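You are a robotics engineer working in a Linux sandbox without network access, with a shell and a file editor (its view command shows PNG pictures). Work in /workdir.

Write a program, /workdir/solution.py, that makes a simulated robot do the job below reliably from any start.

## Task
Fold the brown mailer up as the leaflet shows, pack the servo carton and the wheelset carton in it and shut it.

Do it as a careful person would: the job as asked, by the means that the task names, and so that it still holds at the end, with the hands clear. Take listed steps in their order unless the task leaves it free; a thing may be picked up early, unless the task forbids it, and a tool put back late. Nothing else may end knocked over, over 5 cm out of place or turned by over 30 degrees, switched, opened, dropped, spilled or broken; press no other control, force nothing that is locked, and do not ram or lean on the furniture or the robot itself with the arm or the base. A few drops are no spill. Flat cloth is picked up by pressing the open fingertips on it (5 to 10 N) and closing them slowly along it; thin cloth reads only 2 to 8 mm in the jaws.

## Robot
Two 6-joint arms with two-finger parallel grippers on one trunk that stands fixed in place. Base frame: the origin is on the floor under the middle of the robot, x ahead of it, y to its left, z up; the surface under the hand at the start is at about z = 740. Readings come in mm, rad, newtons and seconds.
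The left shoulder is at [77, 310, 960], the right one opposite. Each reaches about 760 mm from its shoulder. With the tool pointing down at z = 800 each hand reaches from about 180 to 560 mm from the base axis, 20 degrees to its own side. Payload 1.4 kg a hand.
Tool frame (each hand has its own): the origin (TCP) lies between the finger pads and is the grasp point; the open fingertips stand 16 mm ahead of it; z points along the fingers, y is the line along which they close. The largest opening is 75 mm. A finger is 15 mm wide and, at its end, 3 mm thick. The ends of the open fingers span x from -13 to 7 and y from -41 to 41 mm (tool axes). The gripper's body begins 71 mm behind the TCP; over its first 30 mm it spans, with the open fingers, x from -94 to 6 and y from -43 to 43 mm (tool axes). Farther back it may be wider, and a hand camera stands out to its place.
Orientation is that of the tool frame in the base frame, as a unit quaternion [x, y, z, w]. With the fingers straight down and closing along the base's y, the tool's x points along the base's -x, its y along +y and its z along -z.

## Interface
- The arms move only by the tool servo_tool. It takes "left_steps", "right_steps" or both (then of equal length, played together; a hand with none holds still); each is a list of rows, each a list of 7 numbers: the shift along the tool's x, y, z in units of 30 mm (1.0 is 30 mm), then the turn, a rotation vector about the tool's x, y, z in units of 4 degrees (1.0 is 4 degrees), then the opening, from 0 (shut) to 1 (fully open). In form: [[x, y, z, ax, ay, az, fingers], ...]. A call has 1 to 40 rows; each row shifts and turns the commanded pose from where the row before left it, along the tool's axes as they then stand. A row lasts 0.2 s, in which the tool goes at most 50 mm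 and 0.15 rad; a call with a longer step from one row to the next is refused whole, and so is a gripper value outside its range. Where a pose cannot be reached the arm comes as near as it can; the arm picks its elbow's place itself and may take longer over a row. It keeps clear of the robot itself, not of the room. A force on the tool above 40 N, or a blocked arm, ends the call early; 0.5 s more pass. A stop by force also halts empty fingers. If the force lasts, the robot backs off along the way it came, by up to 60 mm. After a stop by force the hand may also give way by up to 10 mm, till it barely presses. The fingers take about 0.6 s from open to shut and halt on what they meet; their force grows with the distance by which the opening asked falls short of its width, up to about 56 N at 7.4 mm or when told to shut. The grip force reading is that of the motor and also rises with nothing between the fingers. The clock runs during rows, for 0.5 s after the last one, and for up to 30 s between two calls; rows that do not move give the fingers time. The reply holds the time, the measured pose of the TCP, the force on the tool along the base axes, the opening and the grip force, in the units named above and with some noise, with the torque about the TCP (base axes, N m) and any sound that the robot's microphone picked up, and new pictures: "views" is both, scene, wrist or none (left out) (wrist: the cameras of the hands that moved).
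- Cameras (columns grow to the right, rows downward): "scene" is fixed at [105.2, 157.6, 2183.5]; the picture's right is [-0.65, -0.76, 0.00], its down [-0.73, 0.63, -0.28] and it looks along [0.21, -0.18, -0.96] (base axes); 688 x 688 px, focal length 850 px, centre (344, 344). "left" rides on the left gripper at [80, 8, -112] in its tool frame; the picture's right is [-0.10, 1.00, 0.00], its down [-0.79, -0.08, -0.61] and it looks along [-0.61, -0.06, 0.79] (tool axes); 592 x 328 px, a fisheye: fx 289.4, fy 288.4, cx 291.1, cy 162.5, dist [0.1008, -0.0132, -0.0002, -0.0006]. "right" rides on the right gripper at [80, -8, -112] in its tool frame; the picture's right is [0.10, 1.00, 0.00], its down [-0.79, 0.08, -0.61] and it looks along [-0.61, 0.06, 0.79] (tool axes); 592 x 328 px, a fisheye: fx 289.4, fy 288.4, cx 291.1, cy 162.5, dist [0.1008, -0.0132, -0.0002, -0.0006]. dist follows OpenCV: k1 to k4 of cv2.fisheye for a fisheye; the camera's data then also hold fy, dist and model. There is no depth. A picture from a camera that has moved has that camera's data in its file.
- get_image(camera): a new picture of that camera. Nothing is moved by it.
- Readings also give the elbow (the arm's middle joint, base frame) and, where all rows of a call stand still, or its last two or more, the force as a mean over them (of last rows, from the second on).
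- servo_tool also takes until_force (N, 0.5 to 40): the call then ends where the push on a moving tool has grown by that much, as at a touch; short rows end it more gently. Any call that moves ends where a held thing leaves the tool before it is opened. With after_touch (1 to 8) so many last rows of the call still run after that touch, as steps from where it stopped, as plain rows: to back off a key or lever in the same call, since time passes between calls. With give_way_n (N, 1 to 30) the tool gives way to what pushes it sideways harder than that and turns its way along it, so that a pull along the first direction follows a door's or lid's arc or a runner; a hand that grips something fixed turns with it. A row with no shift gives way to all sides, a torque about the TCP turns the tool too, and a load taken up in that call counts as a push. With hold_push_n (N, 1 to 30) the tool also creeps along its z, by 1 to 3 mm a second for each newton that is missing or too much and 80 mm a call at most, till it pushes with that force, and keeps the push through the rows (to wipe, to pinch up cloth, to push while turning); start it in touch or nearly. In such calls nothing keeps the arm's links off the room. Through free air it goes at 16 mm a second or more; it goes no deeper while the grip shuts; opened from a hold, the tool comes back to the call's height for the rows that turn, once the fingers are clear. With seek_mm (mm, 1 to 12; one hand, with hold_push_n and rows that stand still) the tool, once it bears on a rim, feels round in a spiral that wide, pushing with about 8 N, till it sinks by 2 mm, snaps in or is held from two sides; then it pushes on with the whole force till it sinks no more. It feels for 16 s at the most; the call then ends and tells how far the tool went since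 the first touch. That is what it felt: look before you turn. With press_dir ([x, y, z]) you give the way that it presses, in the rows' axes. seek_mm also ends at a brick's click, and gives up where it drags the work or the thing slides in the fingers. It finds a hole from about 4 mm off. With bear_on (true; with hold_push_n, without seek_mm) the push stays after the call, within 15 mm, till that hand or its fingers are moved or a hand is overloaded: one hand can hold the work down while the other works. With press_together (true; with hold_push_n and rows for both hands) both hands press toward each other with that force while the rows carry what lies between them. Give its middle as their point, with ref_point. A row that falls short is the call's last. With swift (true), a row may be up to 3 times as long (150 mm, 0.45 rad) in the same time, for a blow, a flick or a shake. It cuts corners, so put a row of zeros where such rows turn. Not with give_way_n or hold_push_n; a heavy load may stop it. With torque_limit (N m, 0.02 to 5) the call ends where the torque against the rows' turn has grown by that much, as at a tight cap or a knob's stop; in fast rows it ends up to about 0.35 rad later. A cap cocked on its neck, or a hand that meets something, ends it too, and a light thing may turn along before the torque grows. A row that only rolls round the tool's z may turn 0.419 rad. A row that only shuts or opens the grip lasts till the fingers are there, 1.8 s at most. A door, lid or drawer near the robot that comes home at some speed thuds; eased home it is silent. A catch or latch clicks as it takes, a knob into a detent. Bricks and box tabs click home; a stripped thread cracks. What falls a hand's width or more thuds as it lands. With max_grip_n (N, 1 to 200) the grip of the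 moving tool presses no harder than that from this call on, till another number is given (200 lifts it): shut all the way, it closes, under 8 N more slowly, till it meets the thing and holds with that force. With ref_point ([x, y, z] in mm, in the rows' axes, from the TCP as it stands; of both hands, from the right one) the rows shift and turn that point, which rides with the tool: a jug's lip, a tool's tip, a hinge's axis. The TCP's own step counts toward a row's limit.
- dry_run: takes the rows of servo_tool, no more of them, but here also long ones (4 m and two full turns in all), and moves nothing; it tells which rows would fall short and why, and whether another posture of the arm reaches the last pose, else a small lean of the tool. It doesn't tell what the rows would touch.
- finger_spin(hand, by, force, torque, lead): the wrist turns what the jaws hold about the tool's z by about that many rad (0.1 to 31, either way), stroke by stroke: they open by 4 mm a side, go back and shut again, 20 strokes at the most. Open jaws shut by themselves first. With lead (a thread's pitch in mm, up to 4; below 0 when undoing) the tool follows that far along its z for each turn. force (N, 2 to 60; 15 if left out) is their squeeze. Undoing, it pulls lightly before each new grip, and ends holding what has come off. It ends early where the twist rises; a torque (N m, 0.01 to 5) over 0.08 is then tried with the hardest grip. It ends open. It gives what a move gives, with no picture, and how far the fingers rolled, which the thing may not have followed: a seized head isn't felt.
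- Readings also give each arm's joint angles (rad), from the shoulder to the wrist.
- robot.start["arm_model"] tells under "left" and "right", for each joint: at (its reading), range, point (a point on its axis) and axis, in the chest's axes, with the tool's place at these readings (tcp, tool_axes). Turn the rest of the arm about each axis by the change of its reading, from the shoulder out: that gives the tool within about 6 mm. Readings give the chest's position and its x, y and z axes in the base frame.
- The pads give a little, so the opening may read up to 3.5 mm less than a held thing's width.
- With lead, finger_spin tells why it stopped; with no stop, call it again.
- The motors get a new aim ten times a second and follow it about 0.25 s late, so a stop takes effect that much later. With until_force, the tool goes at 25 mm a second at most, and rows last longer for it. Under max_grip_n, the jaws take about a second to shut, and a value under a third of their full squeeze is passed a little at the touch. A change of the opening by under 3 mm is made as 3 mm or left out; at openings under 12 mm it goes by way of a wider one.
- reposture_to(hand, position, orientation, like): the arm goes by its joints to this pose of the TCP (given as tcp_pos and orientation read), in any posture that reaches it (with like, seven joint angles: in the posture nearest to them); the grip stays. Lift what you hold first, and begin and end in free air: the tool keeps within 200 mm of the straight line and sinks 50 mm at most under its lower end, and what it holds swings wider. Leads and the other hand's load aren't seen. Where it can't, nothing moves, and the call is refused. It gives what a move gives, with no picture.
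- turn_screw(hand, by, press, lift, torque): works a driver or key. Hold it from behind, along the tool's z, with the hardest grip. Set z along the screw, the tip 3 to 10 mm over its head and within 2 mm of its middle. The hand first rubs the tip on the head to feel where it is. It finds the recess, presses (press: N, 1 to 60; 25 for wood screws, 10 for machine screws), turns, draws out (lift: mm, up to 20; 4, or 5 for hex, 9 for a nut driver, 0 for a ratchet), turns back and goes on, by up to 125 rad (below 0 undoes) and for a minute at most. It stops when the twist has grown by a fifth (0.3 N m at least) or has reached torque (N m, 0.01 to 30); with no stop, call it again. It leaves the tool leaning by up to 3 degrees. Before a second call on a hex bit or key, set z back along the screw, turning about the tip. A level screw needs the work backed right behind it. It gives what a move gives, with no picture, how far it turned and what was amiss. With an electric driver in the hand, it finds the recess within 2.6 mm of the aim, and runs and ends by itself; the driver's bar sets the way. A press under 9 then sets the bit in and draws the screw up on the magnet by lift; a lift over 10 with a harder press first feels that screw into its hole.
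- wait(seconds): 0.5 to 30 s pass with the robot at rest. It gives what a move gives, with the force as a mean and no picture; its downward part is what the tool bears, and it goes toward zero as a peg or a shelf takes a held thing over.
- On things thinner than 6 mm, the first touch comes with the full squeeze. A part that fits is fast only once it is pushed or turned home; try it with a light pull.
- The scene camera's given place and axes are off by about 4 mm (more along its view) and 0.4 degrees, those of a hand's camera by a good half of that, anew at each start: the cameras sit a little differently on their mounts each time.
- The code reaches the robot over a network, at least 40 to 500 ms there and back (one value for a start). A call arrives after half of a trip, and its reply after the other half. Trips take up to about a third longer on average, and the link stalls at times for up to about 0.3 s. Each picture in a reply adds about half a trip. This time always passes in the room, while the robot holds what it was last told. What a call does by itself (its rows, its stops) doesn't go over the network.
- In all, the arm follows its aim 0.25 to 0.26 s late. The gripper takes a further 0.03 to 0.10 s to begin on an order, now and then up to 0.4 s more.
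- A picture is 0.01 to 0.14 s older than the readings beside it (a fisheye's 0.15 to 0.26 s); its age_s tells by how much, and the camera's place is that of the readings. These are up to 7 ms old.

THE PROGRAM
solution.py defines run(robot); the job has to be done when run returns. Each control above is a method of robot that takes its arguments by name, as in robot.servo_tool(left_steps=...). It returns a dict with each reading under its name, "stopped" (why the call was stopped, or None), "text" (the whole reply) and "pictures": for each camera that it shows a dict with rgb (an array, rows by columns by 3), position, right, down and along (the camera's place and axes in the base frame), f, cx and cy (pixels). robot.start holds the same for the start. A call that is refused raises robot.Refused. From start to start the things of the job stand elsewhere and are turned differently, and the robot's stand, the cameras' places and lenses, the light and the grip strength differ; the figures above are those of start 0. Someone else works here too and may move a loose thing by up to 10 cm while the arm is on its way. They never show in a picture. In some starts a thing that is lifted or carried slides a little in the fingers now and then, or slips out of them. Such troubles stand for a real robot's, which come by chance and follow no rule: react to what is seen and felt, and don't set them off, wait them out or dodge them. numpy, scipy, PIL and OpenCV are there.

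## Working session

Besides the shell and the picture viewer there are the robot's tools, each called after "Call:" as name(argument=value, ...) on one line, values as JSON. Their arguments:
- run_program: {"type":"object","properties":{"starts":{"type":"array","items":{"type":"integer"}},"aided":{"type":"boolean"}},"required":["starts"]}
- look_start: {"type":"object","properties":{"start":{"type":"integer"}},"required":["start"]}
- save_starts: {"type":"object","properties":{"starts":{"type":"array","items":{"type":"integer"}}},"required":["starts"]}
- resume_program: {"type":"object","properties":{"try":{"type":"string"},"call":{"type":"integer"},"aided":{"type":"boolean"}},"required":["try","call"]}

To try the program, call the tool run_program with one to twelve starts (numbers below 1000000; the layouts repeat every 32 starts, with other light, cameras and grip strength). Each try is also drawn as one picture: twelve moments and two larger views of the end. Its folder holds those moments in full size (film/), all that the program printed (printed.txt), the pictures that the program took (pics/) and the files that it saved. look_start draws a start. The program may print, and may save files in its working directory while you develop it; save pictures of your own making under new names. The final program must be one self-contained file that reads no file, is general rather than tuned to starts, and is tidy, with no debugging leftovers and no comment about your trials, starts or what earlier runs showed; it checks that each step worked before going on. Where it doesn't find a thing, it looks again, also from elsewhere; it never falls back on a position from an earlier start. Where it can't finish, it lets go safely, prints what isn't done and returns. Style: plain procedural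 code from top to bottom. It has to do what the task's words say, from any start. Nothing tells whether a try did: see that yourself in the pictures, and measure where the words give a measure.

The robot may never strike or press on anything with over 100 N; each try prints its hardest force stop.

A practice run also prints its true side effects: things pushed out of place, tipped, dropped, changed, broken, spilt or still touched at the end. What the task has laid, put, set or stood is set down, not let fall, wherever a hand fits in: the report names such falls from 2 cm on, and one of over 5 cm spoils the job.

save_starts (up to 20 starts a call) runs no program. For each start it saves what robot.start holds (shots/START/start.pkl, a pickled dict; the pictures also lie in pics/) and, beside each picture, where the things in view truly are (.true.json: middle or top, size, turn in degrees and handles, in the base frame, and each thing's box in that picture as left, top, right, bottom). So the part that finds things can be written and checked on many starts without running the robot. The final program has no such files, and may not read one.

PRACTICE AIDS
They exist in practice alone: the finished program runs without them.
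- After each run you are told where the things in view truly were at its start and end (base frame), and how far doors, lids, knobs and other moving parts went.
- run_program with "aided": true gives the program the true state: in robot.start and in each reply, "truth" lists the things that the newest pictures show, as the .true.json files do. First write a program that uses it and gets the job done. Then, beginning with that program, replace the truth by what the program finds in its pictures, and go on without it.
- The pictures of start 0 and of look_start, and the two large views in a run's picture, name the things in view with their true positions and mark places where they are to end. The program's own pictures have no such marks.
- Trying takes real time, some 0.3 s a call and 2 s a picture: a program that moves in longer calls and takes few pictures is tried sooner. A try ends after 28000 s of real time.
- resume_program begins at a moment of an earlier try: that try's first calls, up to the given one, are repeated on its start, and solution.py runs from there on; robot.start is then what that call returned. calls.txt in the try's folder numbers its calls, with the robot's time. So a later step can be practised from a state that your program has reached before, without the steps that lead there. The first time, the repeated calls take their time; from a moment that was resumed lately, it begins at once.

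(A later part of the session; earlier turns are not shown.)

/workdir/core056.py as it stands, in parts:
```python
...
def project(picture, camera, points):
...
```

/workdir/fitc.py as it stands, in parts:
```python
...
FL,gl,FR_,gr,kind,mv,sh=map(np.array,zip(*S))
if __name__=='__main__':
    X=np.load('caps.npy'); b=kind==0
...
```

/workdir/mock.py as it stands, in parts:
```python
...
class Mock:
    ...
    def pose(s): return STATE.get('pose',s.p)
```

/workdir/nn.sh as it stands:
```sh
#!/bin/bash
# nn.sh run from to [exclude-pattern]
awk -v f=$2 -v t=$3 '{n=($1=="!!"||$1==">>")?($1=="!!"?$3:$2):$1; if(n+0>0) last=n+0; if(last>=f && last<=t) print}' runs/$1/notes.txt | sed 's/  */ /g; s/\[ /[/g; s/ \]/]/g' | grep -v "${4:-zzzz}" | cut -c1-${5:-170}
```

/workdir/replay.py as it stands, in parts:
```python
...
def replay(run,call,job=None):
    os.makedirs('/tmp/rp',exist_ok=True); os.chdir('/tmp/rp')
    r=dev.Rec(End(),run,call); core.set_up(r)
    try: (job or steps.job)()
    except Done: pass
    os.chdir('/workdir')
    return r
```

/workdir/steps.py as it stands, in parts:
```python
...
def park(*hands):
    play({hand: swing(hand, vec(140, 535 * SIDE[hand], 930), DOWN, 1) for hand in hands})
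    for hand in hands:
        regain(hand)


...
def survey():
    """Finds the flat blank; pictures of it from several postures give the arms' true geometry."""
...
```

Call:
run_program(starts=[8,26,13,18,29,19], aided=true)

```text
start 8: the program ran to its end; ended at 1417 s after 658 calls; force stops 0; side effects: none; picture: runs/057_start8/film.png
truly, at the start (base frame, mm): brown mailer middle [328.0, 41.0, 741.0], turned -109.0 degrees; servo carton middle [371.0, 369.0, 750.0], turned 50.0 degrees; brown mailer inside top [332.0, 40.0, 743.0], turned -109.0 degrees; wheelset carton middle [352.0, -263.0, 749.0], turned 20.0 degrees; brown mailer right outer wall middle [288.0, -73.0, 741.0], turned to -0.0 degrees (shut 90.0, open 0.0); brown mailer right back ear middle [372.0, -90.0, 741.0], turned to 0.0 degrees (shut 90.0, open 0.0); brown mailer right wall top middle [276.0, -107.0, 741.0], turned to 0.0 degrees (shut 90.0, open 0.0); brown mailer right inner wall middle [264.0, -140.0, 741.0], turned to 0.0 degrees (shut 90.0, open 0.0); brown mailer right front ear middle [212.0, -34.0, 741.0], turned to -0.0 degrees (shut 90.0, open 0.0); brown mailer back wall middle [410.0, 12.0, 741.0], turned to -0.0 degrees (shut 90.0, open 0.0); brown mailer right lid wing middle [456.0, -111.0, 741.0], turned to 0.0 degrees (shut 90.0, open 0.0); brown mailer front wall middle [246.0, 69.0, 741.0], turned to 0.0 degrees (shut 90.0, open 0.0); brown mailer lid middle [490.0, -16.0, 741.0], turned to -0.0 degrees (shut 90.0, open 0.0); brown mailer left back ear middle [444.0, 116.0, 741.0], turned to 0.0 degrees (shut 90.0, open 0.0); brown mailer left outer wall middle [368.0, 155.0, 741.0], turned to -0.0 degrees (shut 90.0, open 0.0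); brown mailer tuck flap middle [566.0, -42.0, 741.0], turned to -0.0 degrees (shut 90.0, open 0.0)
truly, at the end (base frame, mm): brown mailer middle [420.0, 4.0, 741.0], turned -92.0 degrees; servo carton middle [384.0, 400.0, 750.0], turned 0.0 degrees; brown mailer inside top [424.0, 4.0, 743.0], turned -92.0 degrees; wheelset carton middle [386.0, -397.0, 749.0], turned 0.0 degrees
truly, parts that move: brown mailer right outer wall turns from 90 (shut) to 0 (open) degrees: -0 at the start, -0 to 90.4 on the way, 89.6 at the end; brown mailer right back ear turns from 90 (shut) to 0 (open) degrees: 0 at the start, -0.9 to 149.8 on the way, 89.5 at the end; brown mailer right wall top turns from 90 (shut) to 0 (open) degrees: 0 at the start, 0 to 83.5 on the way, 82.1 at the end; brown mailer right inner wall turns from 90 (shut) to 0 (open) degrees: 0 at the start, 0 to 120 on the way, 97.3 at the end; brown mailer right front ear turns from 90 (shut) to 0 (open) degrees: -0 at the start, -7.6 to 153.1 on the way, 89.5 at the end; brown mailer back wall turns from 90 (shut) to 0 (open) degrees: -0 at the start, -0 to 138.3 on the way, 89.5 at the end; brown mailer right lid wing turns from 90 (shut) to 0 (open) degrees: 0 at the start, 0 to 7.9 on the way, 0.7 at the end; brown mailer front wall turns from 90 (shut) to 0 (open) degrees: 0 at the start, 0 to 138.6 on the way, 90.6 at the end
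Stopped, because the left side wall does not lock. Not done: the mailer is not folded up; the servo carton is not packed; the wheelset carton is not packed; the lid is not shut.

start 26: the program ran to its end; ended at 276 s after 58 calls; force stops 0; side effects: none; picture: runs/057_start26/film.png
truly, at the start (base frame, mm): brown mailer middle [351.0, -41.0, 741.0], turned -69.0 degrees; servo carton middle [402.0, 352.0, 750.0], turned -18.0 degrees; brown mailer inside top [355.0, -39.0, 743.0], turned -69.0 degrees; wheelset carton middle [425.0, -347.0, 749.0], turned 103.0 degrees; brown mailer right outer wall middle [395.0, -153.0, 741.0], turned to -0.0 degrees (shut 90.0, open 0.0); brown mailer right front ear middle [312.0, -173.0, 741.0], turned to -0.0 degrees (shut 90.0, open 0.0); brown mailer right wall top middle [408.0, -187.0, 741.0], turned to 0.0 degrees (shut 90.0, open 0.0); brown mailer right inner wall middle [421.0, -220.0, 741.0], turned to 0.0 degrees (shut 90.0, open 0.0); brown mailer right back ear middle [470.0, -111.0, 741.0], turned to 0.0 degrees (shut 90.0, open 0.0); brown mailer front wall middle [271.0, -72.0, 741.0], turned to 0.0 degrees (shut 90.0, open 0.0); brown mailer left wall top middle [294.0, 105.0, 741.0], turned to 0.0 degrees (shut 90.0, open 0.0); brown mailer left outer wall middle [307.0, 72.0, 741.0], turned to -0.0 degrees (shut 90.0, open 0.0); brown mailer left front ear middle [232.0, 29.0, 741.0], turned to -0.0 degrees (shut 90.0, open 0.0); brown mailer left inner wall middle [281.0, 138.0, 741.0], turned to 0.0 degrees (shut 90.0, open 0.0); brown mailer back wall middle [432.0, -9.0, 741.0], turned to -0.0 degrees (shut 90.0, open 0.0); brown mailer left back ear middle [390.0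, 92.0, 741.0], turned to 0.0 degrees (shut 90.0, open 0.0)
truly, at the end (base frame, mm): brown mailer middle [351.0, -41.0, 741.0], turned -69.0 degrees; servo carton middle [402.0, 352.0, 750.0], turned -18.0 degrees; brown mailer inside top [355.0, -39.0, 743.0], turned -69.0 degrees; wheelset carton middle [425.0, -347.0, 749.0], turned 103.0 degrees; brown mailer right front ear middle [312.0, -173.0, 741.0], turned to -0.0 degrees (shut 90.0, open 0.0)
truly, parts that move: brown mailer right outer wall turns from 90 (shut) to 0 (open) degrees: -0 at the start, -0 to -0 on the way, -0 at the end; brown mailer right front ear turns from 90 (shut) to 0 (open) degrees: -0 at the start, -0 to -0 on the way, -0 at the end; brown mailer right wall top turns from 90 (shut) to 0 (open) degrees: 0 at the start, 0 to 0 on the way, 0 at the end; brown mailer right inner wall turns from 90 (shut) to 0 (open) degrees: 0 at the start, 0 to 0 on the way, 0 at the end; brown mailer right back ear turns from 90 (shut) to 0 (open) degrees: 0 at the start, 0 to 0 on the way, 0 at the end; brown mailer front wall turns from 90 (shut) to 0 (open) degrees: 0 at the start, 0 to 0 on the way, 0 at the end; brown mailer left wall top turns from 90 (shut) to 0 (open) degrees: 0 at the start, 0 to 0 on the way, 0 at the end; brown mailer left outer wall turns from 90 (shut) to 0 (open) degrees: -0 at the start, -0 to -0 on the way, -0 at the end
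Stopped, because the flat mailer was not found. Not done: the mailer is not folded up; the servo carton is not packed; the wheelset carton is not packed; the lid is not shut.

start 13: the program ran to its end; ended at 429 s after 209 calls; force stops 0; side effects: none; picture: runs/057_start13/film.png
truly, at the start (base frame, mm): brown mailer middle [443.0, -55.0, 741.0], turned 119.0 degrees; servo carton middle [435.0, 250.0, 750.0], turned 133.0 degrees; brown mailer inside top [440.0, -57.0, 743.0], turned 119.0 degrees; wheelset carton middle [513.0, -416.0, 749.0], turned -15.0 degrees; brown mailer right wall top middle [366.0, 81.0, 741.0], turned to 0.0 degrees (shut 90.0, open 0.0); brown mailer right inner wall middle [349.0, 112.0, 741.0], turned to 0.0 degrees (shut 90.0, open 0.0); brown mailer right outer wall middle [384.0, 50.0, 741.0], turned to -0.0 degrees (shut 90.0, open 0.0); brown mailer right back ear middle [316.0, -3.0, 741.0], turned to 0.0 degrees (shut 90.0, open 0.0); brown mailer right front ear middle [464.0, 81.0, 741.0], turned to -0.0 degrees (shut 90.0, open 0.0); brown mailer right lid wing middle [244.0, -52.0, 741.0], turned to 0.0 degrees (shut 90.0, open 0.0); brown mailer lid middle [294.0, -140.0, 741.0], turned to -0.0 degrees (shut 90.0, open 0.0); brown mailer tuck flap middle [223.0, -180.0, 741.0], turned to -0.0 degrees (shut 90.0, open 0.0); brown mailer left lid wing middle [344.0, -228.0, 741.0], turned to 0.0 degrees (shut 90.0, open 0.0); brown mailer back wall middle [368.0, -98.0, 741.0], turned to -0.0 degrees (shut 90.0, open 0.0); brown mailer left back ear middle [423.0, -192.0, 741.0], turned to 0.0 degrees (shut 90.0, open 0.0); brown mailer front wall middle [518.0, -13.0, 741.0], turned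 to 0.0 degrees (shut 90.0, open 0.0)
truly, at the end (base frame, mm): brown mailer middle [333.0, 121.0, 741.0], turned -109.0 degrees; servo carton middle [391.0, 403.0, 750.0], turned 176.0 degrees; brown mailer inside top [337.0, 120.0, 743.0], turned -109.0 degrees; wheelset carton middle [415.0, -393.0, 749.0], turned 1.0 degrees; brown mailer left front ear middle [310.0, 243.0, 772.0], turned to -1.0 degrees (shut 90.0, open 0.0); brown mailer left inner wall middle [394.0, 303.0, 742.0], turned to 0.3 degrees (shut 90.0, open 0.0); brown mailer left wall top middle [383.0, 270.0, 742.0], turned to -0.3 degrees (shut 90.0, open 0.0); brown mailer left outer wall middle [371.0, 236.0, 742.0], turned to 0.2 degrees (shut 90.0, open 0.0); brown mailer front wall middle [276.0, 140.0, 773.0], turned to 79.3 degrees (shut 90.0, open 0.0)
truly, parts that move: brown mailer right wall top turns from 90 (shut) to 0 (open) degrees: 0 at the start, 0 to 0.1 on the way, 0 at the end; brown mailer right inner wall turns from 90 (shut) to 0 (open) degrees: 0 at the start, 0 to 0 on the way, -0 at the end; brown mailer right outer wall turns from 90 (shut) to 0 (open) degrees: -0 at the start, -0 to 2.1 on the way, 0 at the end; brown mailer right back ear turns from 90 (shut) to 0 (open) degrees: 0 at the start, -10 to 0.1 on the way, -0.5 at the end; brown mailer right front ear turns from 90 (shut) to 0 (open) degrees: -0 at the start, -4.8 to 0.1 on the way, -1 at the end; brown mailer right lid wing turns from 90 (shut) to 0 (open) degrees: 0 at the start, -6.1 to 2 on the way, 0.9 at the end; brown mailer lid turns from 90 (shut) to 0 (open) degrees: -0 at the start, -0.5 to 12.2 on the way, -0.2 at the end; brown mailer tuck flap turns from 90 (shut) to 0 (open) degrees: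 -0 at the start, -0 to 1.3 on the way, 0.5 at the end
Stopped, because the front wall could not be gripped. Not done: the mailer is not folded up; the servo carton is not packed; the wheelset carton is not packed; the lid is not shut.

start 18: the program ran to its end; ended at 1078 s after 505 calls; force stops 0; side effects: none; picture: runs/057_start18/film.png
truly, at the start (base frame, mm): brown mailer middle [473.0, -92.0, 741.0], turned -16.0 degrees; servo carton middle [474.0, 339.0, 750.0], turned -72.0 degrees; brown mailer inside top [475.0, -88.0, 743.0], turned -16.0 degrees; wheelset carton middle [429.0, -286.0, 749.0], turned -13.0 degrees; brown mailer left front ear middle [346.0, -144.0, 741.0], turned to -0.0 degrees (shut 90.0, open 0.0); brown mailer front wall middle [450.0, -175.0, 741.0], turned to 0.0 degrees (shut 90.0, open 0.0); brown mailer left outer wall middle [357.0, -59.0, 741.0], turned to -0.0 degrees (shut 90.0, open 0.0); brown mailer left wall top middle [323.0, -49.0, 741.0], turned to -0.0 degrees (shut 90.0, open 0.0); brown mailer left inner wall middle [289.0, -40.0, 741.0], turned to -0.0 degrees (shut 90.0, open 0.0); brown mailer right front ear middle [555.0, -204.0, 741.0], turned to -0.0 degrees (shut 90.0, open 0.0); brown mailer left back ear middle [392.0, 19.0, 741.0], turned to 0.0 degrees (shut 90.0, open 0.0); brown mailer back wall middle [497.0, -9.0, 741.0], turned to -0.0 degrees (shut 90.0, open 0.0); brown mailer right outer wall middle [590.0, -125.0, 741.0], turned to -0.0 degrees (shut 90.0, open 0.0); brown mailer right wall top middle [624.0, -135.0, 741.0], turned to 0.0 degrees (shut 90.0, open 0.0); brown mailer right back ear middle [601.0, -40.0, 741.0], turned to 0.0 degrees (shut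 90.0, open 0.0); brown mailer left lid wing middle [423.0, 100.0, 741.0], turned to 0.0 degrees (shut 90.0, open 0.0)
truly, at the end (base frame, mm): brown mailer middle [424.0, -5.0, 741.0], turned -91.0 degrees; servo carton middle [426.0, 21.0, 753.0], turned -1.0 degrees; brown mailer inside top [428.0, -5.0, 743.0], turned -91.0 degrees; wheelset carton middle [427.0, -30.0, 752.0], turned -3.0 degrees
truly, parts that move: brown mailer left front ear turns from 90 (shut) to 0 (open) degrees: -0 at the start, -7.7 to 146.7 on the way, 89.5 at the end; brown mailer front wall turns from 90 (shut) to 0 (open) degrees: 0 at the start, 0 to 138.7 on the way, 89.3 at the end; brown mailer left outer wall turns from 90 (shut) to 0 (open) degrees: -0 at the start, -0 to 90.4 on the way, 89.7 at the end; brown mailer left wall top turns from 90 (shut) to 0 (open) degrees: -0 at the start, -0 to 81.3 on the way, 79.4 at the end; brown mailer left inner wall turns from 90 (shut) to 0 (open) degrees: -0 at the start, -0 to 120.4 on the way, 99.9 at the end; brown mailer right front ear turns from 90 (shut) to 0 (open) degrees: -0 at the start, -7.7 to 152.2 on the way, 89.5 at the end; brown mailer left back ear turns from 90 (shut) to 0 (open) degrees: 0 at the start, -0.9 to 151.2 on the way, 89.5 at the end; brown mailer back wall turns from 90 (shut) to 0 (open) degrees: -0 at the start, -0 to 138.4 on the way, 89.3 at the end
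Stopped, because the left lid wing does not stay in. Not done: the lid is not shut.

start 29: the program ran to its end; ended at 1206 s after 559 calls; force stops 0; side effects: none; picture: runs/057_start29/film.png
truly, at the start (base frame, mm): brown mailer middle [346.0, 86.0, 741.0], turned -59.0 degrees; servo carton middle [350.0, 422.0, 750.0], turned 166.0 degrees; brown mailer inside top [349.0, 88.0, 743.0], turned -59.0 degrees; wheelset carton middle [372.0, -293.0, 749.0], turned -167.0 degrees; brown mailer right front ear middle [328.0, -51.0, 741.0], turned to -0.0 degrees (shut 90.0, open 0.0); brown mailer right outer wall middle [408.0, -18.0, 741.0], turned to -0.0 degrees (shut 90.0, open 0.0); brown mailer right wall top middle [426.0, -48.0, 741.0], turned to 0.0 degrees (shut 90.0, open 0.0); brown mailer left back ear middle [363.0, 223.0, 741.0], turned to 0.0 degrees (shut 90.0, open 0.0); brown mailer right inner wall middle [444.0, -79.0, 741.0], turned to 0.0 degrees (shut 90.0, open 0.0); brown mailer front wall middle [272.0, 42.0, 741.0], turned to 0.0 degrees (shut 90.0, open 0.0); brown mailer left lid wing middle [441.0, 261.0, 741.0], turned to 0.0 degrees (shut 90.0, open 0.0); brown mailer left wall top middle [265.0, 221.0, 741.0], turned to 0.0 degrees (shut 90.0, open 0.0); brown mailer left inner wall middle [247.0, 251.0, 741.0], turned to 0.0 degrees (shut 90.0, open 0.0); brown mailer left outer wall middle [283.0, 190.0, 741.0], turned to -0.0 degrees (shut 90.0, open 0.0); brown mailer right back ear middle [474.0, 37.0, 741.0], turned to 0.0 degrees (shut 90.0, open 0.0); brown mailer back wall middle [420.0, 131.0, 741.0], turned to -0.0 degrees (shut 90.0, open 0.0)
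truly, at the end (base frame, mm): brown mailer middle [437.0, -8.0, 741.0], turned -92.0 degrees; servo carton middle [440.0, 17.0, 753.0], turned 179.0 degrees; brown mailer inside top [441.0, -8.0, 743.0], turned -92.0 degrees; wheelset carton middle [441.0, -35.0, 752.0], turned 178.0 degrees
truly, parts that move: brown mailer right front ear turns from 90 (shut) to 0 (open) degrees: -0 at the start, -5.1 to 156.5 on the way, 89.5 at the end; brown mailer right outer wall turns from 90 (shut) to 0 (open) degrees: -0 at the start, -0 to 90.5 on the way, 89.7 at the end; brown mailer right wall top turns from 90 (shut) to 0 (open) degrees: 0 at the start, -0.2 to 99 on the way, 80.2 at the end; brown mailer left back ear turns from 90 (shut) to 0 (open) degrees: 0 at the start, -0.9 to 154.7 on the way, 89.5 at the end; brown mailer right inner wall turns from 90 (shut) to 0 (open) degrees: 0 at the start, 0 to 110.6 on the way, 99.1 at the end; brown mailer front wall turns from 90 (shut) to 0 (open) degrees: 0 at the start, 0 to 137.4 on the way, 89.5 at the end; brown mailer left lid wing turns from 90 (shut) to 0 (open) degrees: 0 at the start, 0 to 155.1 on the way, 91.7 at the end; brown mailer left wall top turns from 90 (shut) to 0 (open) degrees: 0 at the start, 0 to 81 on the way, 79 at the end
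Stopped, because the tuck flap does not stay bent. Not done: the lid is not shut.

start 19: the program ran to its end; ended at 1350 s after 628 calls; force stops 0; side effects: none; picture: runs/057_start19/film.png
truly, at the start (base frame, mm): brown mailer middle [381.0, -13.0, 741.0], turned -42.0 degrees; servo carton middle [386.0, 301.0, 750.0], turned -83.0 degrees; brown mailer inside top [384.0, -10.0, 743.0], turned -42.0 degrees; wheelset carton middle [376.0, -370.0, 749.0], turned -119.0 degrees; brown mailer left back ear middle [358.0, 123.0, 741.0], turned to 0.0 degrees (shut 90.0, open 0.0); brown mailer left wall top middle [265.0, 93.0, 741.0], turned to 0.0 degrees (shut 90.0, open 0.0); brown mailer left outer wall middle [292.0, 69.0, 741.0], turned to -0.0 degrees (shut 90.0, open 0.0); brown mailer right front ear middle [404.0, -149.0, 741.0], turned to -0.0 degrees (shut 90.0, open 0.0); brown mailer left inner wall middle [239.0, 117.0, 741.0], turned to 0.0 degrees (shut 90.0, open 0.0); brown mailer front wall middle [323.0, -76.0, 741.0], turned to 0.0 degrees (shut 90.0, open 0.0); brown mailer left lid wing middle [422.0, 182.0, 741.0], turned to 0.0 degrees (shut 90.0, open 0.0); brown mailer left front ear middle [243.0, -2.0, 741.0], turned to -0.0 degrees (shut 90.0, open 0.0); brown mailer back wall middle [439.0, 51.0, 741.0], turned to -0.0 degrees (shut 90.0, open 0.0); brown mailer right outer wall middle [470.0, -94.0, 741.0], turned to -0.0 degrees (shut 90.0, open 0.0); brown mailer right wall top middle [497.0, -119.0, 741.0], turned to 0.0 degrees (shut 90.0, open 0.0); brown mailer right inner wall middle [523.0, -142.0, 741.0], turned to 0.0 degrees (shut 90.0, open 0.0)
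truly, at the end (base frame, mm): brown mailer middle [414.0, 2.0, 741.0], turned -91.0 degrees; servo carton middle [416.0, 29.0, 753.0], turned -1.0 degrees; brown mailer inside top [418.0, 2.0, 743.0], turned -91.0 degrees
truly, parts that move: brown mailer left back ear turns from 90 (shut) to 0 (open) degrees: 0 at the start, -0.9 to 158.3 on the way, 89.5 at the end; brown mailer left wall top turns from 90 (shut) to 0 (open) degrees: 0 at the start, 0 to 80.9 on the way, 79.3 at the end; brown mailer left outer wall turns from 90 (shut) to 0 (open) degrees: -0 at the start, -0 to 90.5 on the way, 89.7 at the end; brown mailer right front ear turns from 90 (shut) to 0 (open) degrees: -0 at the start, -6.4 to 149.2 on the way, 89.5 at the end; brown mailer left inner wall turns from 90 (shut) to 0 (open) degrees: 0 at the start, 0 to 125.5 on the way, 100 at the end; brown mailer front wall turns from 90 (shut) to 0 (open) degrees: 0 at the start, 0 to 138 on the way, 89.3 at the end; brown mailer left lid wing turns from 90 (shut) to 0 (open) degrees: 0 at the start, -0.5 to 158.2 on the way, 93.4 at the end; brown mailer left front ear turns from 90 (shut) to 0 (open) degrees: -0 at the start, -6.4 to 148.6 on the way, 89.5 at the end
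Done: the mailer is folded, packed and shut.
```

```bash
cd /workdir; cut -c1-170 runs/057_start26/notes.txt | head -8; python3 - <<'E'
import os,dev,core,steps,numpy as np,replay
orig=steps.add_view
def av(name,p,pose):
    c=orig(name,p,pose); print(name[0],c,end='; '); return c
steps.add_view=av
os.makedirs('/tmp/rp',exist_ok=True)
def job():
    steps.park(*core.SIDE); steps.survey()
replay.replay('057_start26',30,job)
E
echo; python3 sheet.py 057_start26 0 15 slr 4; ./nn.sh 057_start13 100 209 "~" 150 | sed 's/|.*//' | tail -32
```

```text
15 look [352.7 -40.6  21.5] err [1.7 0.4 0.5] cost -111072 wrong 40 []  | 
29 look [352.7 -40.6  21.5] err [1.7 0.4 0.5] cost -110994 wrong 42 []  | 
43 look [352.7 -40.6  21.5] err [1.7 0.4 0.5] cost -111003 wrong 42 []  | 
57 look [352.7 -40.6  21.5] err [1.7 0.4 0.5] cost -111065 wrong 41 []  | 
STOP the flat mailer was not found
s 340; l 90; l 21; l 59; l 105; l 91; r 211; r 168; r 123; r 165; r 188; s 339; l 51; l 21; l 58; l 135; l 157; r 209; r 169; r 142; r 168; r 186; s 340; 
100 215 hold r [3.6 -21.7 -2.1] f [-0.2 0.2 -13.9]
101 218 push polar 141 48 l [-16.5 29.8 31.3] f [3.1 -0.2 -7.3]
104 look [408.7 38.9 -77.9] err [-9.3 -5.1 -0.9] cost -58826 wrong 2 [822, 196] bw=7 fw=80 
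108 239 hold l [-24.3 196. -0.6] f [1. 1. -14.3] MISS 3.1
112 look [409.3 38.9 -77.9] err [-8.7 -5.1 -0.9] cost -87142 wrong 0 [] bw=7 fw=79 
116 248 before r [300.3 -0.9 11.1] f [-0.9 -1.2 -0.1]
117 250 under r [252.8 0.8 10.1] f [-1.8 -0.9 -1.2]
118 256 push polar 146 149 r [-69.3 1.3 85.4] f [-2. -0.2 -3.3]
124 look [403.3 49.9 -82.2] err [-7.7 -5.1 -1.2] cost -64537 wrong 0 [6283, 381] bw=78 fw=78 
130 288 pinched 2.7 l [-61.3 -1.3 44.4] f [-0.2 0.6 1.5] MISS 1.2
135 look [411. 48.7 -22.] err [-10. -4.3 -1.] cost -74943 wrong 0 [] bw=74 
142 315 pinched 2.0 r [-60.2 22.5 44.2] f [-0.2 -0.5 -1.9]
147 look [341.9 118.1 -8.9] err [-0.1 -6.9 1.1] cost -37426 wrong 8 [] bw=137 
152 look [356.8 114.4 -10.4] err [23.8 -6.6 8.6] cost -45905 wrong 8404 [] bw=149 
162 347 pinched 0.0 r [-60.6 25.5 44.4] f [-1. 1.7 3.1]
166 look [356.8 114.4 -10.4] err [23.8 -6.6 8.6] cost -45955 wrong 8412 [] bw=149 
175 368 pinched 0.0 r [-62.4 28.3 42.3] f [-0.6 0.6 1.4]
179 look [356.8 114.4 -10.4] err [23.8 -6.6 8.6] cost -45988 wrong 8404 [] bw=149 
188 390 pinched 0.0 r [-59.7 22.3 47.9] f [-0.3 0.3 0.9]
192 look [356.8 114.4 -10.4] err [23.8 -6.6 8.6] cost -45957 wrong 8407 [] bw=149 
201 412 pinched 0.8 r [-58.9 22.8 48.4] f [-0.1 -0.8 -0.6]
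205 look [356.8 114.4 -10.4] err [23.8 -6.6 8.6] cost -45981 wrong 8386 [] bw=149 
STOP the front wall could not be gripped
```

View /workdir/v/a.png

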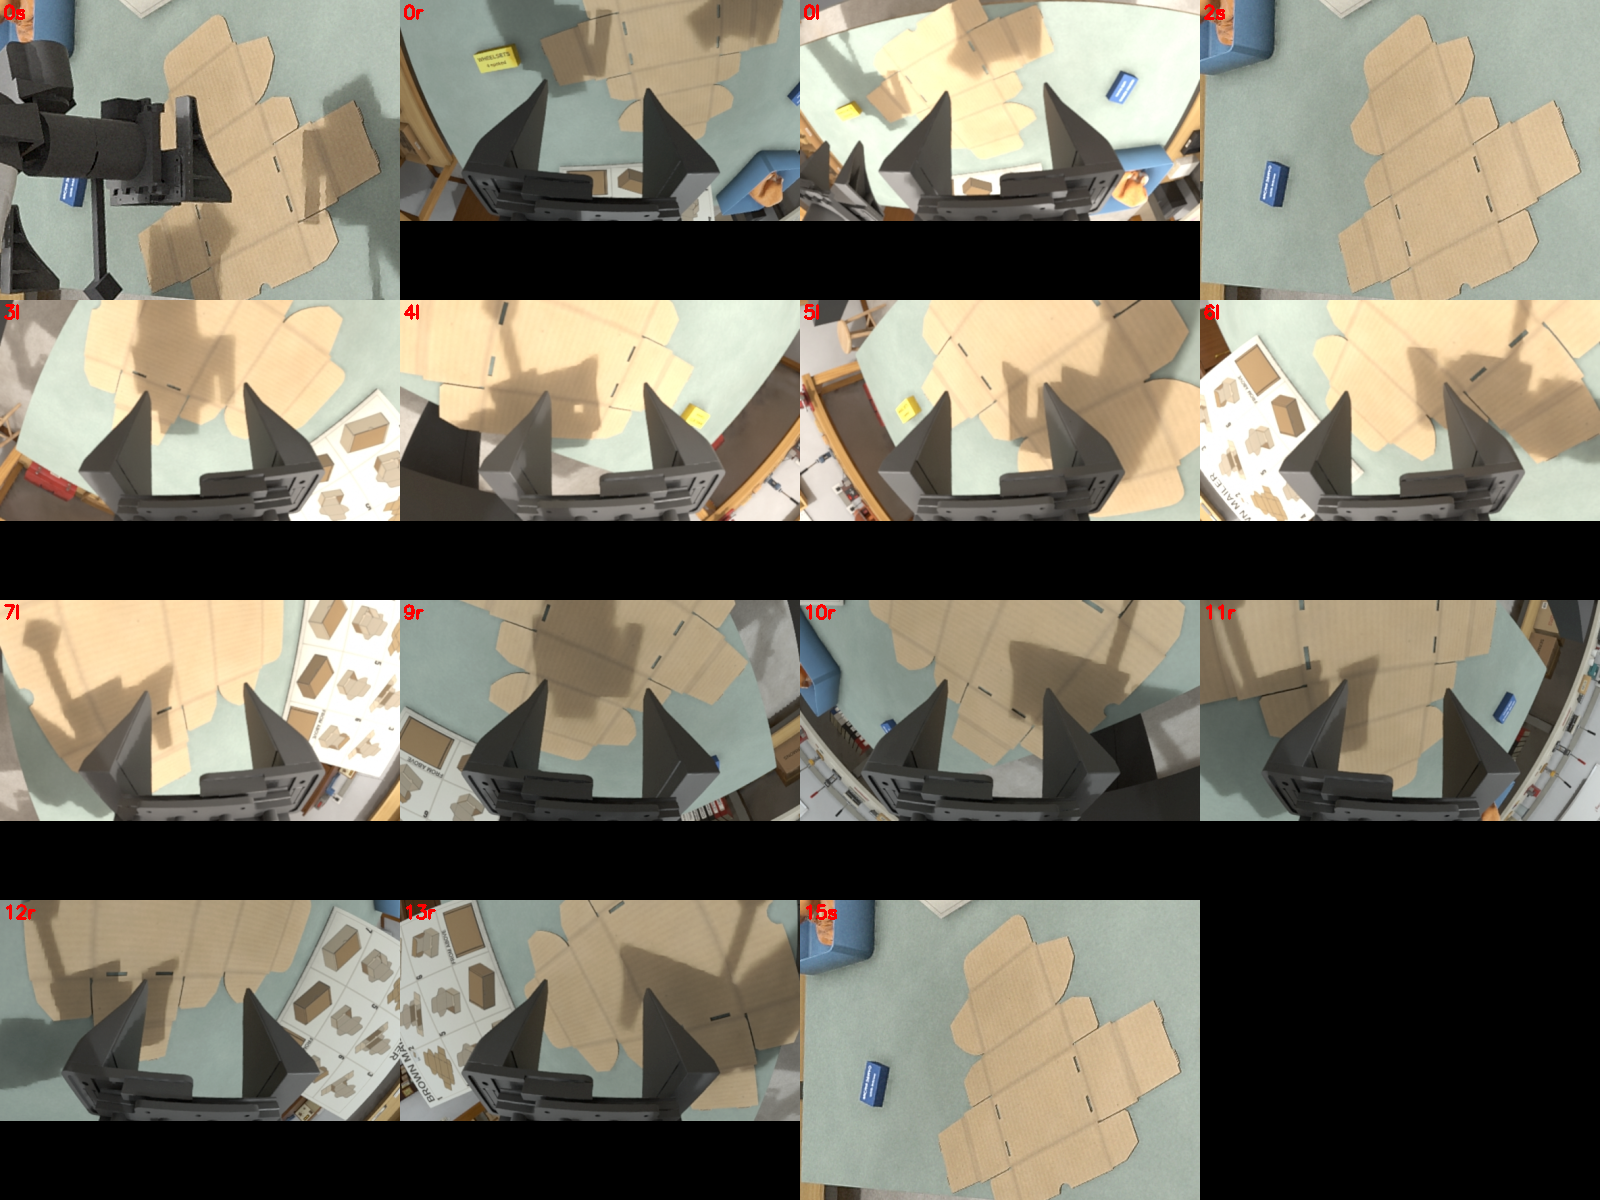

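```bash
cd /workdir && for r in 057_start8 057_start18 057_start29 057_start19; do echo == $r; grep "flap polar\|heard\|look.*\] \[\|STOP\|clamped" runs/$r/notes.txt >/dev/null; grep "flap polar\|heard\|STOP\|clamped\|squeezed\|look.*wrong [0-9]* \[[-0-9]\|!!" runs/$r/notes.txt | sed 's/  */ /g; s/\[ /[/g; s/ f \[.*//; s/look \[[^]]*\]/look/; s/cost [-0-9]* //; s/|.*//; s/ [lr] \[.*//' | awk '$1>190||$1==">>"||$1=="STOP"' | cut -c1-100 | tr '\n' ';' | cut -c1-2300; echo; done
```

```text
== 057_start8
200 434 flap polar 143 35;213 459 flap polar 147 33;220 look err [6.9 -3.1 0. ] wrong 26 [-60] bw=81 ;242 514 squeezed 35: 8.5 gf 33.0; >> 304 ['heard: click, click'];317 look err [7.4 -2.3 -0.5] wrong 99 [558, 50, 37] bw=85 ;343 717 flap polar 142 37;356 741 flap polar 154 37;359 look err [19.9 1.8 -2.1] wrong 810 [27] ;384 798 squeezed 35: 8.5 gf 37.0; >> 389 ['heard: click, click'];399 look err [7.5 -1.9 -0.9] wrong 99 [-131, -137, -51] l=-1 low=50 lwt=29 liw=8 ;419 870 squeezed 35: 8.7 gf 35.4;460 look err [7.4 0. -1.1] wrong 113 [-9, -81, 39] l=-1 ;484 1014 squeezed 35: 8.7 gf 32.9;525 look err [8.3 -3.3 -0.9] wrong 68 [-308, -458, -65] l=-1 low=45 lwt=16 liw=0 ;549 1160 squeezed 35: 8.7 gf 35.0;590 look err [7.8 -2.2 -0.9] wrong 87 [-310, -422, -127] l=-1 low=49 lwt=22 liw=3 ;610 1300 squeezed 35: 8.7 gf 33.7;651 look err [7.7 -2.4 -0.1] wrong 138 [-148, -211, -64] l=-1 low=49 lwt=25 liw=5 ;STOP the left side wall does not lock;

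== 057_start18
201 454 flap polar 146 33;208 look err [0.1 5.3 -0.2] wrong 68 [469] bw=79 ;230 510 squeezed 35: 8.4 gf 34.1; >> 260 ['heard: click, click'];285 look err [-0.8 5.6 0.3] wrong 35 [128, 314, 183] bw=88 ;310 663 flap polar 138 34;323 688 flap polar 147 34;326 look err [1.4 4.2 -0.8] wrong 95 [52] ;351 744 squeezed 35: 8.7 gf 34.4; >> 364 ['heard: click, click'];377 look err [-0.6 4.4 -0.6] wrong 719 [591, 147, 116] l=1 ;446 961 flap polar 158 36;449 look err [0.5 4.6 -1.1] wrong 216 [-458] l=-0 rlw=-2 llw=-11 ;462 995 flap polar 155 36;465 look err [0. 4.6 -0.9] wrong 82 [-286] l=-0 rlw=-2 llw=-12 ;478 1025 flap polar 154 36;481 look err [0. 5.4 -0.9] wrong 72 [-463] l=-0 rlw=-2 llw=-13 ;494 1055 flap polar 156 36;497 look err [0. 5.4 -0.9] wrong 97 [-410] l=-0 rlw=-1 llw=-13 ;STOP the left lid wing does not stay in;

== 057_start29
195 436 flap polar 147 33;209 463 flap polar 146 34;216 look err [-7.2 3.2 1. ] wrong 0 [749] bw=81 ;237 518 squeezed 35: 8.6 gf 37.7; >> 266 ['heard: click, click'];292 look err [-8.9 4. 0.7] wrong 0 [1348, 247, 186] bw=89 ;316 673 flap polar 154 38;329 698 flap polar 155 34;332 look err [-7.3 3.6 0.2] wrong 0 [376] ;355 751 squeezed 35: 8.6 gf 39.9; >> 365 ['heard: click, click'];374 look err [-8.7 3. 0.4] wrong 0 [1128, 226, 153] l=-1 ;438 943 flap polar 158 36;441 look err [-7.6 3.1 1.1] wrong 0 [834] l=-1 rlw=4 ;451 970 clamped 2.2;464 999 flap polar 110 46;471 look err [-8.6 3.1 0.3] wrong 0 [-216] l=0 rlw=2 tf=11 ;477 1028 clamped 2.2;491 1058 flap polar 112 46;498 look err [-7.8 3.1 0.1] wrong 0 [-201] l=0 rlw=2 tf=12 ;504 1087 clamped 2.2;518 1116 flap polar 111 48;525 look err [-9. 3.1 1.1] wrong 0 [-200] l=0 rlw=1 tf=10 ;531 1145 clamped 2.2;545 1174 flap polar 111 60;552 look err [-8.2 3.2 0.4] wrong 0 [-9] l=0 rlw=1 ;STOP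 the tuck flap does not stay bent;

== 057_start19
195 440 flap polar 148 34;202 look err [-2.7 4. 0.3] wrong 0 [977] bw=82 ;223 496 squeezed 35: 8.6 gf 36.0; >> 313 ['heard: click, click'];338 look err [-2.3 4.3 0.7] wrong 0 [1414, 290, 225] bw=88 ;362 778 flap polar 140 34;375 804 flap polar 147 35;378 look err [0.4 3.6 -1. ] wrong 15 [536] ;403 859 squeezed 35: 8.7 gf 33.6; >> 404 ['heard: click, click'];418 look err [-2.3 4.4 0.2] wrong 0 [1266, 263, 180] l=0 ;486 1042 flap polar 173 26;489 look err [-2.3 4.2 0.6] wrong 0 [-2158] l=11 rlw=3 llw=23 ;505 1081 flap polar 160 35;508 look err [-1.6 3.3 0.3] wrong 0 [1860] l=-1 rlw=1 ;516 1104 clamped 2.1;530 1133 flap polar 109 48;537 look err [-1.5 3.6 0.1] wrong 0 [109] l=1 rlw=2 ;559 1190 flap polar 171 27;562 look err [-1.7 2.7 0.3] wrong 0 [-1057] l=6 rlw=25 ;578 1229 flap polar 159 37;581 look err [-1.4 3.7 0.4] wrong 0 [524] l=0 ;625 look err [-2.9 3.5 1. ] wrong 0 [7, 293, 102] ;627 look err [-3.2 1.9 1. ] wrong 222 [15, 222, 774] ;
```

```bash
cd /workdir && cat > vl.py <<'E'
"""vl.py run:call ... : shows the card map of looks with the fitted silhouettes"""
import sys,os,dev,core,steps,sight,numpy as np,cv2,replay
def get(run,call):
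    got=[]; orig=steps.fit_mailer
    def fm(view,pose,folds,loose):
        f=orig(view,pose,folds,loose)
        if core.STATE['robot'].n==call: got.append((view,np.round(pose[:2]),f,core.STATE['dbg']))
        return f
    steps.fit_mailer=fm
    def job():
        class R: pass
        r=core.STATE['robot']; su=steps.set_up; steps.set_up=lambda x:None
        try: steps.run(r)
        finally: steps.set_up=su
    replay.replay(run,call,job); steps.fit_mailer=orig
    return got
if __name__=='__main__':
    T=[]
    for a in sys.argv[1:]:
        run,call=a.split(':'); got=get(run,int(call)); view,c,f,(cards,mask)=got[0]
        X,Y=np.mgrid[-380:380,-380:380]+c.reshape(2,1,1)
        uv=core.project(view['picture'],view['camera'],np.dstack([X,Y,X*0+740.])).astype('f4')
        im=cv2.remap(view['picture']['rgb'][...,::-1].copy(),uv[...,0],uv[...,1],cv2.INTER_LINEAR)
        m=np.dstack([np.uint8(128+100*cards)]*3)
        for (v,cc,f,(cd,mask)),col in zip(got[:2],((0,255,0),(0,0,255))):
            cv2.drawContours(m,cv2.findContours(mask,cv2.RETR_LIST,cv2.CHAIN_APPROX_NONE)[0],-1,col,1)
        ys,xs=np.nonzero(mask); y,x=int(ys.mean()),int(xs.mean()); y=np.clip(y,200,560); x=np.clip(x,200,560)
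        T.append(np.vstack([k[y-200:y+200,x-200:x+200][::-1,::-1] for k in (im,m)]))
    cv2.imwrite('/workdir/v/a.png',np.hstack(T))
E
time python3 vl.py 057_start8:399 057_start18:449 057_start29:471 057_start19:537 2>&1 | tail -3
```

```text
real	1m56.484s
user	1m49.319s
sys	0m4.018s
```

View /workdir/v/a.png

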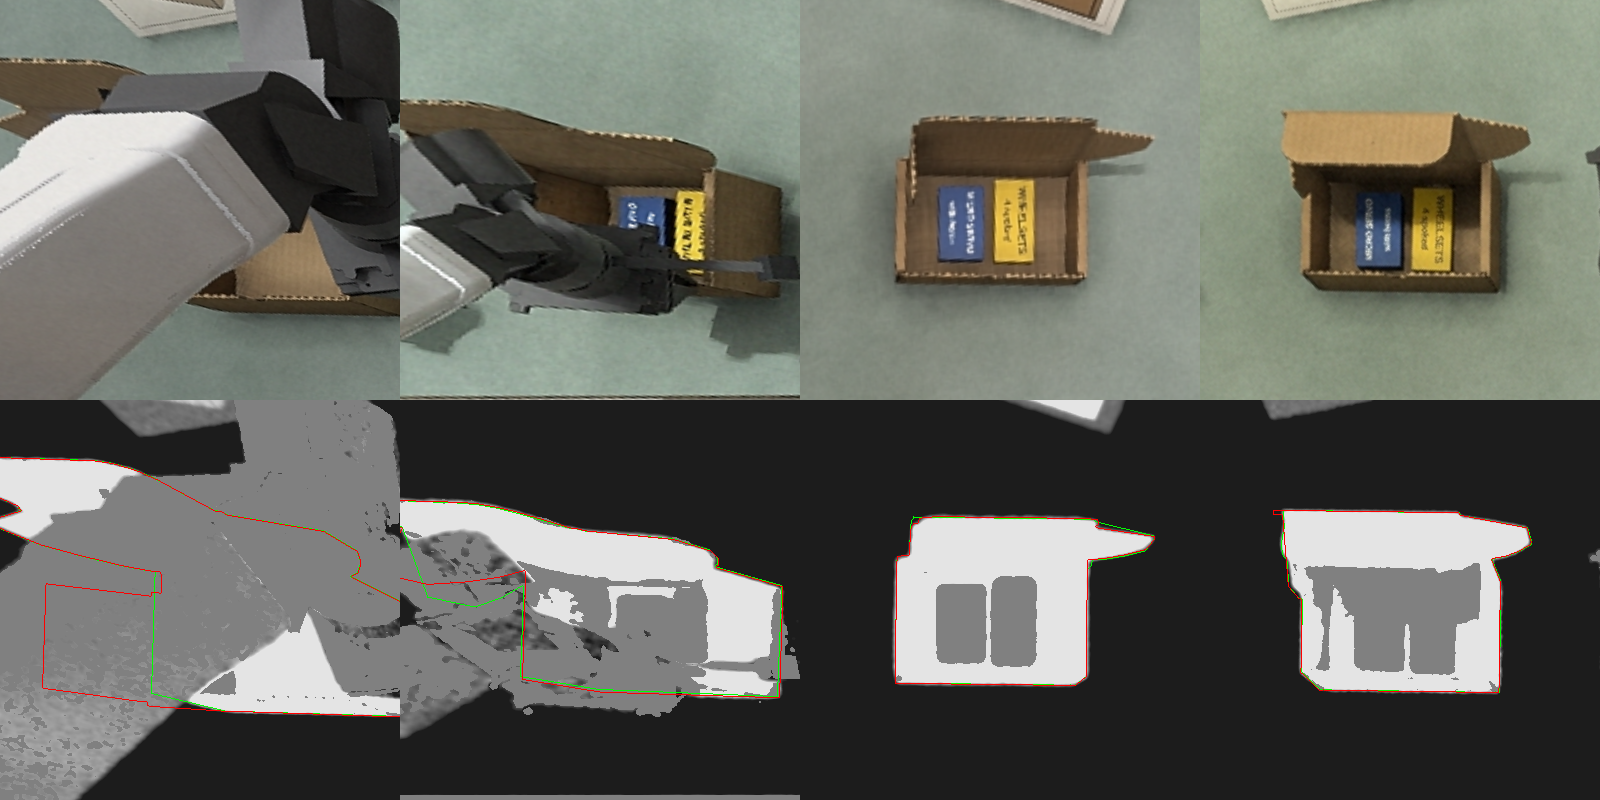

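```bash
cd /workdir && f() { ./nn.sh $1 $2 $3 "look\|pinched" 150 | sed 's/^[0-9]* [0-9]* //; s/^[0-9]* ~/~/; s/ lead \[[^]]*\]//; s/short//; s/polar //' | tr '\n' ';' ; echo; }; echo 29 tuck; f 057_start29 451 466; echo 19 tuck; f 057_start19 516 532; echo 19 wing fail; f 057_start19 474 488; echo 19 wing ok; f 057_start19 490 507; echo 29 wing; f 057_start29 425 440;  echo 56_2 wing; f 056_start2 455 476; cat selfc.py | head -30; python3 sheet.py 057_start29 454 466 s 5 455,456,457,458,459,460,461,462,463,464
```

```text
29 tuck
clamped 2.2 r [57.3 54.5 120.1] f [-0. -0. -0.6];~ TF=4;~ TF=19;14 3 46  [3.7 6. 0.5] lag 8 give [0.7 2.4 0.3];~ TF=40;29 31 52  [-4.3 -5.1 -0.6] lag -6 give [1.2 2.5 0.4];~ TF=16;44 49 60  [-13.3 -9.8 -0.9] lag -9 give [1.6 1.5 0.4];58 53 57  [-12.1 1.1 1.9] lag 1 give [1.3 0.9 0.3];~ TF=19;73 64 55  [-11.7 3.6 4.5] lag 4 give [1.2 0.3 0.2];~ TF=12;88 82 50  [-9.3 -0.4 2.2] lag -0 give [0.5 0.2 0.];~ TF=9;102 107 50  [-9.2 -9.8 5.1] lag -11 give [0.2 -0.1 -0.1];116 116 48  [-8.4 -6.2 1.9] lag -7 give [0.1 -0.2 -0.1];~ TF=11;flap 110 46 l [9.9 -3.3 154.9] f [0.1 0.4 1.3];~ L=-3;
19 tuck
clamped 2.1 r [55.2 56.7 114.3] f [-0.3 0.3 0.1];~ TF=2;~ BW=90 TF=15;14 1 51  [-1.1 7.2 -2.] lag 8 give [0.7 1.4 0.2];~ TF=38;29 27 50  [-2.1 -2.3 -0.6] lag -3 give [1. 1.8 0.3];~ TF=52;44 42 48  [-2.3 -2.5 -0.6] lag -3 give [1.1 1.7 0.4];~ TF=65;58 56 46  [-1. -2.4 -1.3] lag -3 give [1.5 1.4 0.4];~ TF=76;73 66 47  [-3.3 0.7 -1.2] lag 1 give [1.8 1. 0.5];~ TF=98;88 92 46  [-4.9 -8.9 0.1] lag -11 give [1.5 0. 0.4];~ TF=104;102 98 47  [-5. -2.1 1.4] lag -3 give [1.4 -0.4 0.4];~ TF=114;116 107 49  [-7.3 0.8 1.3] lag 1 give [1. -0.6 0.3];flap 109 48 l [7.4 -3.6 155.7] f [1.5 1.2 0.3];~ L=-4 TF=68;
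19 wing fail
~ LLW=1;~ LLW=10 BW=91;20 17 36  [-0.6 -3.5 1.8] lag -5 give [-0.1 0.3 -0.4];~ LLW=13 L=6;41 27 34  [3.9 2.7 -0.5] lag 5 give [0.7 0.5 -0.];~ LLW=19 L=10;61 47 32  [8.4 3.5 -5.8] lag 7 give [2.4 1.1 -0.1];~ L=18;82 69 33  [9.9 1.3 -5.9] lag 3 give [4.9 -0.4 0.3];~ L=19;103 90 25  [16.5 -1. -5.3] lag -3 give [4. -0.9 -0.2];~ LLW=26;123 127 22  [18.5 -8.1 -6.1] lag -24 give [4. -0.9 -1.7];~ LLW=33;144 156 25  [15.9 -12.5 -5.3] lag -31 give [3.8 -1.3 -2.5];~ LLW=39;163 174 27  [14.4 -13.3 -4.8] lag -30 give [3.5 -2. -2.6];flap 173 26 l [50.7 50.9 113.] f [-2.1 -3. -0.6];~ LLW=21 L=8;
19 wing ok
~ BW=86 L=-14;eased l [80. 57.6 148.4] f [2.3 -0.4 -0.7];~ BW=89 L=-2;~ LLW=27;20 24 37  [-1.7 -8. 3.9] lag -12 give [0. -0. 0.];~ LLW=32 BW=90;41 31 38  [-1.1 0.5 -1.] lag 1 give [0. 0. 0.];~ LLW=42 L=4;61 47 37  [1.5 3.3 -1.9] lag 5 give [0. 0. 0.];~ LLW=72;82 71 38  [-0. 1.5 1.1] lag 2 give [-0.2 -0.1 1.];~ LLW=99 L=-0;103 95 39  [-2.1 -0.5 -0.6] lag -1 give [-0.2 -0.1 1.];~ LLW=117 L=-2;123 115 37  [0.5 -0.2 0.4] lag -0 give [-0.3 0.2 0.9];~ LLW=133 BW=89 L=-4;144 134 35  [2.5 1.3 -0.1] lag 2 give [-0.4 1.2 0.9];~ LLW=157 L=-5;163 159 36  [1.2 -2.5 -1.9] lag -4 give [0.1 1.3 0.8];flap 160 35 l [42.2 43.7 111.6] f [-0.3 1.9 2.2];~ LLW=94 L=-2;
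29 wing
~ LLW=2 L=0;~ LLW=12 BW=91;20 19 37  [-1. -5.1 4.9] lag -8 give [-0. 0.1 0.7];~ LLW=15;41 29 37  [-0. 2.5 -2.] lag 4 give [0.1 0.5 0.2];~ LLW=29 L=9;61 48 35  [4.3 2.3 -3.5] lag 4 give [1.4 0.1 0.3];~ LLW=72 L=4;82 75 43  [-4. -0. 1.1] lag -0 give [1.9 0. -0.5];~ LLW=100 L=1;103 96 43  [-4.5 -1.3 1.7] lag -2 give [1.6 -0.3 -0.7];~ LLW=115 L=-1;123 112 38  [1.2 1.5 0.7] lag 2 give [0.9 -0.4 -0.6];~ LLW=130 BW=89 L=-3;144 132 35  [3.3 2. 2.5] lag 3 give [0.2 0.4 0.4];~ LLW=153 L=-5;163 155 35  [2.2 -0.5 -0.2] lag -1 give [0.1 0.5 0.8];~ LLW=155;flap 158 36 l [40.5 44.1 112.8] f [0.9 0.2 0.8];~ LLW=92 L=-2;
56_2 wing
~ L=4 LLW=11;20 19 37  [1.4 -3. 3.7] give [1.5 2.3 0.3];~ L=6 LLW=14;40 32 40  [2.4 3.3 -1.2] give [4.8 3.3 0.5];~ L=10 LLW=30;61 52 40  [3.4 2.5 -5.1] give [5.9 1.8 0.1];~ L=2 LLW=82;81 79 52  [-10.6 -3.8 3.3] give [4.4 0.3 0.4];~ BW=91 L=0 FW=90 LLW=98;101 92 44  [-3. 1.2 -1.1] give [3.6 -0.3 -0.5];~ L=-1 LLW=116;122 110 38  [1.9 1.4 0.3] give [2.5 -0.7 -0.3];~ BW=89 L=-4 LLW=127;142 129 32  [7.5 3.2 -1.5] give [2.1 1.7 -0.6];~ LLW=162;163 161 38  [1.3 -3.6 -0.1] give [2.4 1.3 -0.4];~ LLW=164;flap 162 39 l [42.1 39.8 106.3] f [1.9 -1.3 -0.2];~ L=-2 LLW=97;
"""Capsule model of the robot's own arm-to-arm check (offline design aid)."""
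import numpy as np, core, os
from core import *
def frames(hand,q):
    p,R,a,P=nominal_pose(hand,q,True); s=SIDE[hand]; M=np.diag([1,s,1.])
    def fr(x,z): y=np.cross(z,x); return np.c_[x,y,z]@M
    f=P[3]-P[2]; f-=a[3]*(f@a[3]); f/=np.linalg.norm(f)
    c5=P[4]+a[4]*((P[5]-P[4])@a[4])
    return np.array([np.c_[R@M,p],np.c_[fr(-a[4],-a[5]),c5],np.c_[fr(-a[4],np.cross(a[3],-a[4])*-1),P[3]],np.c_[fr(np.cross(a[3],f),f),P[3]]])
Z=np.load('/workdir/spheres.npy'); FR=Z[:,0].astype(int); RAD=Z[:,5]
def balls(hand,q,g):
    F=frames(hand,q)[FR]; loc=Z[:,2:5].copy(); loc[:,1]+=Z[:,1]*37.5*g
    return np.einsum('cij,cj->ci',F[...,:3],loc)+F[...,3]
def gap(ql,gl,qr,gr):
    G=np.linalg.norm(balls('left',ql,gl)[:,None]-balls('right',qr,gr),axis=-1)-RAD[:,None]-RAD
    i,j=np.unravel_index(G.argmin(),G.shape); nm=lambda k:'tip' if Z[k,1] else ['tool','l5','l4','fore'][FR[k]]
    return G.min(),nm(i)+'/'+nm(j)
```

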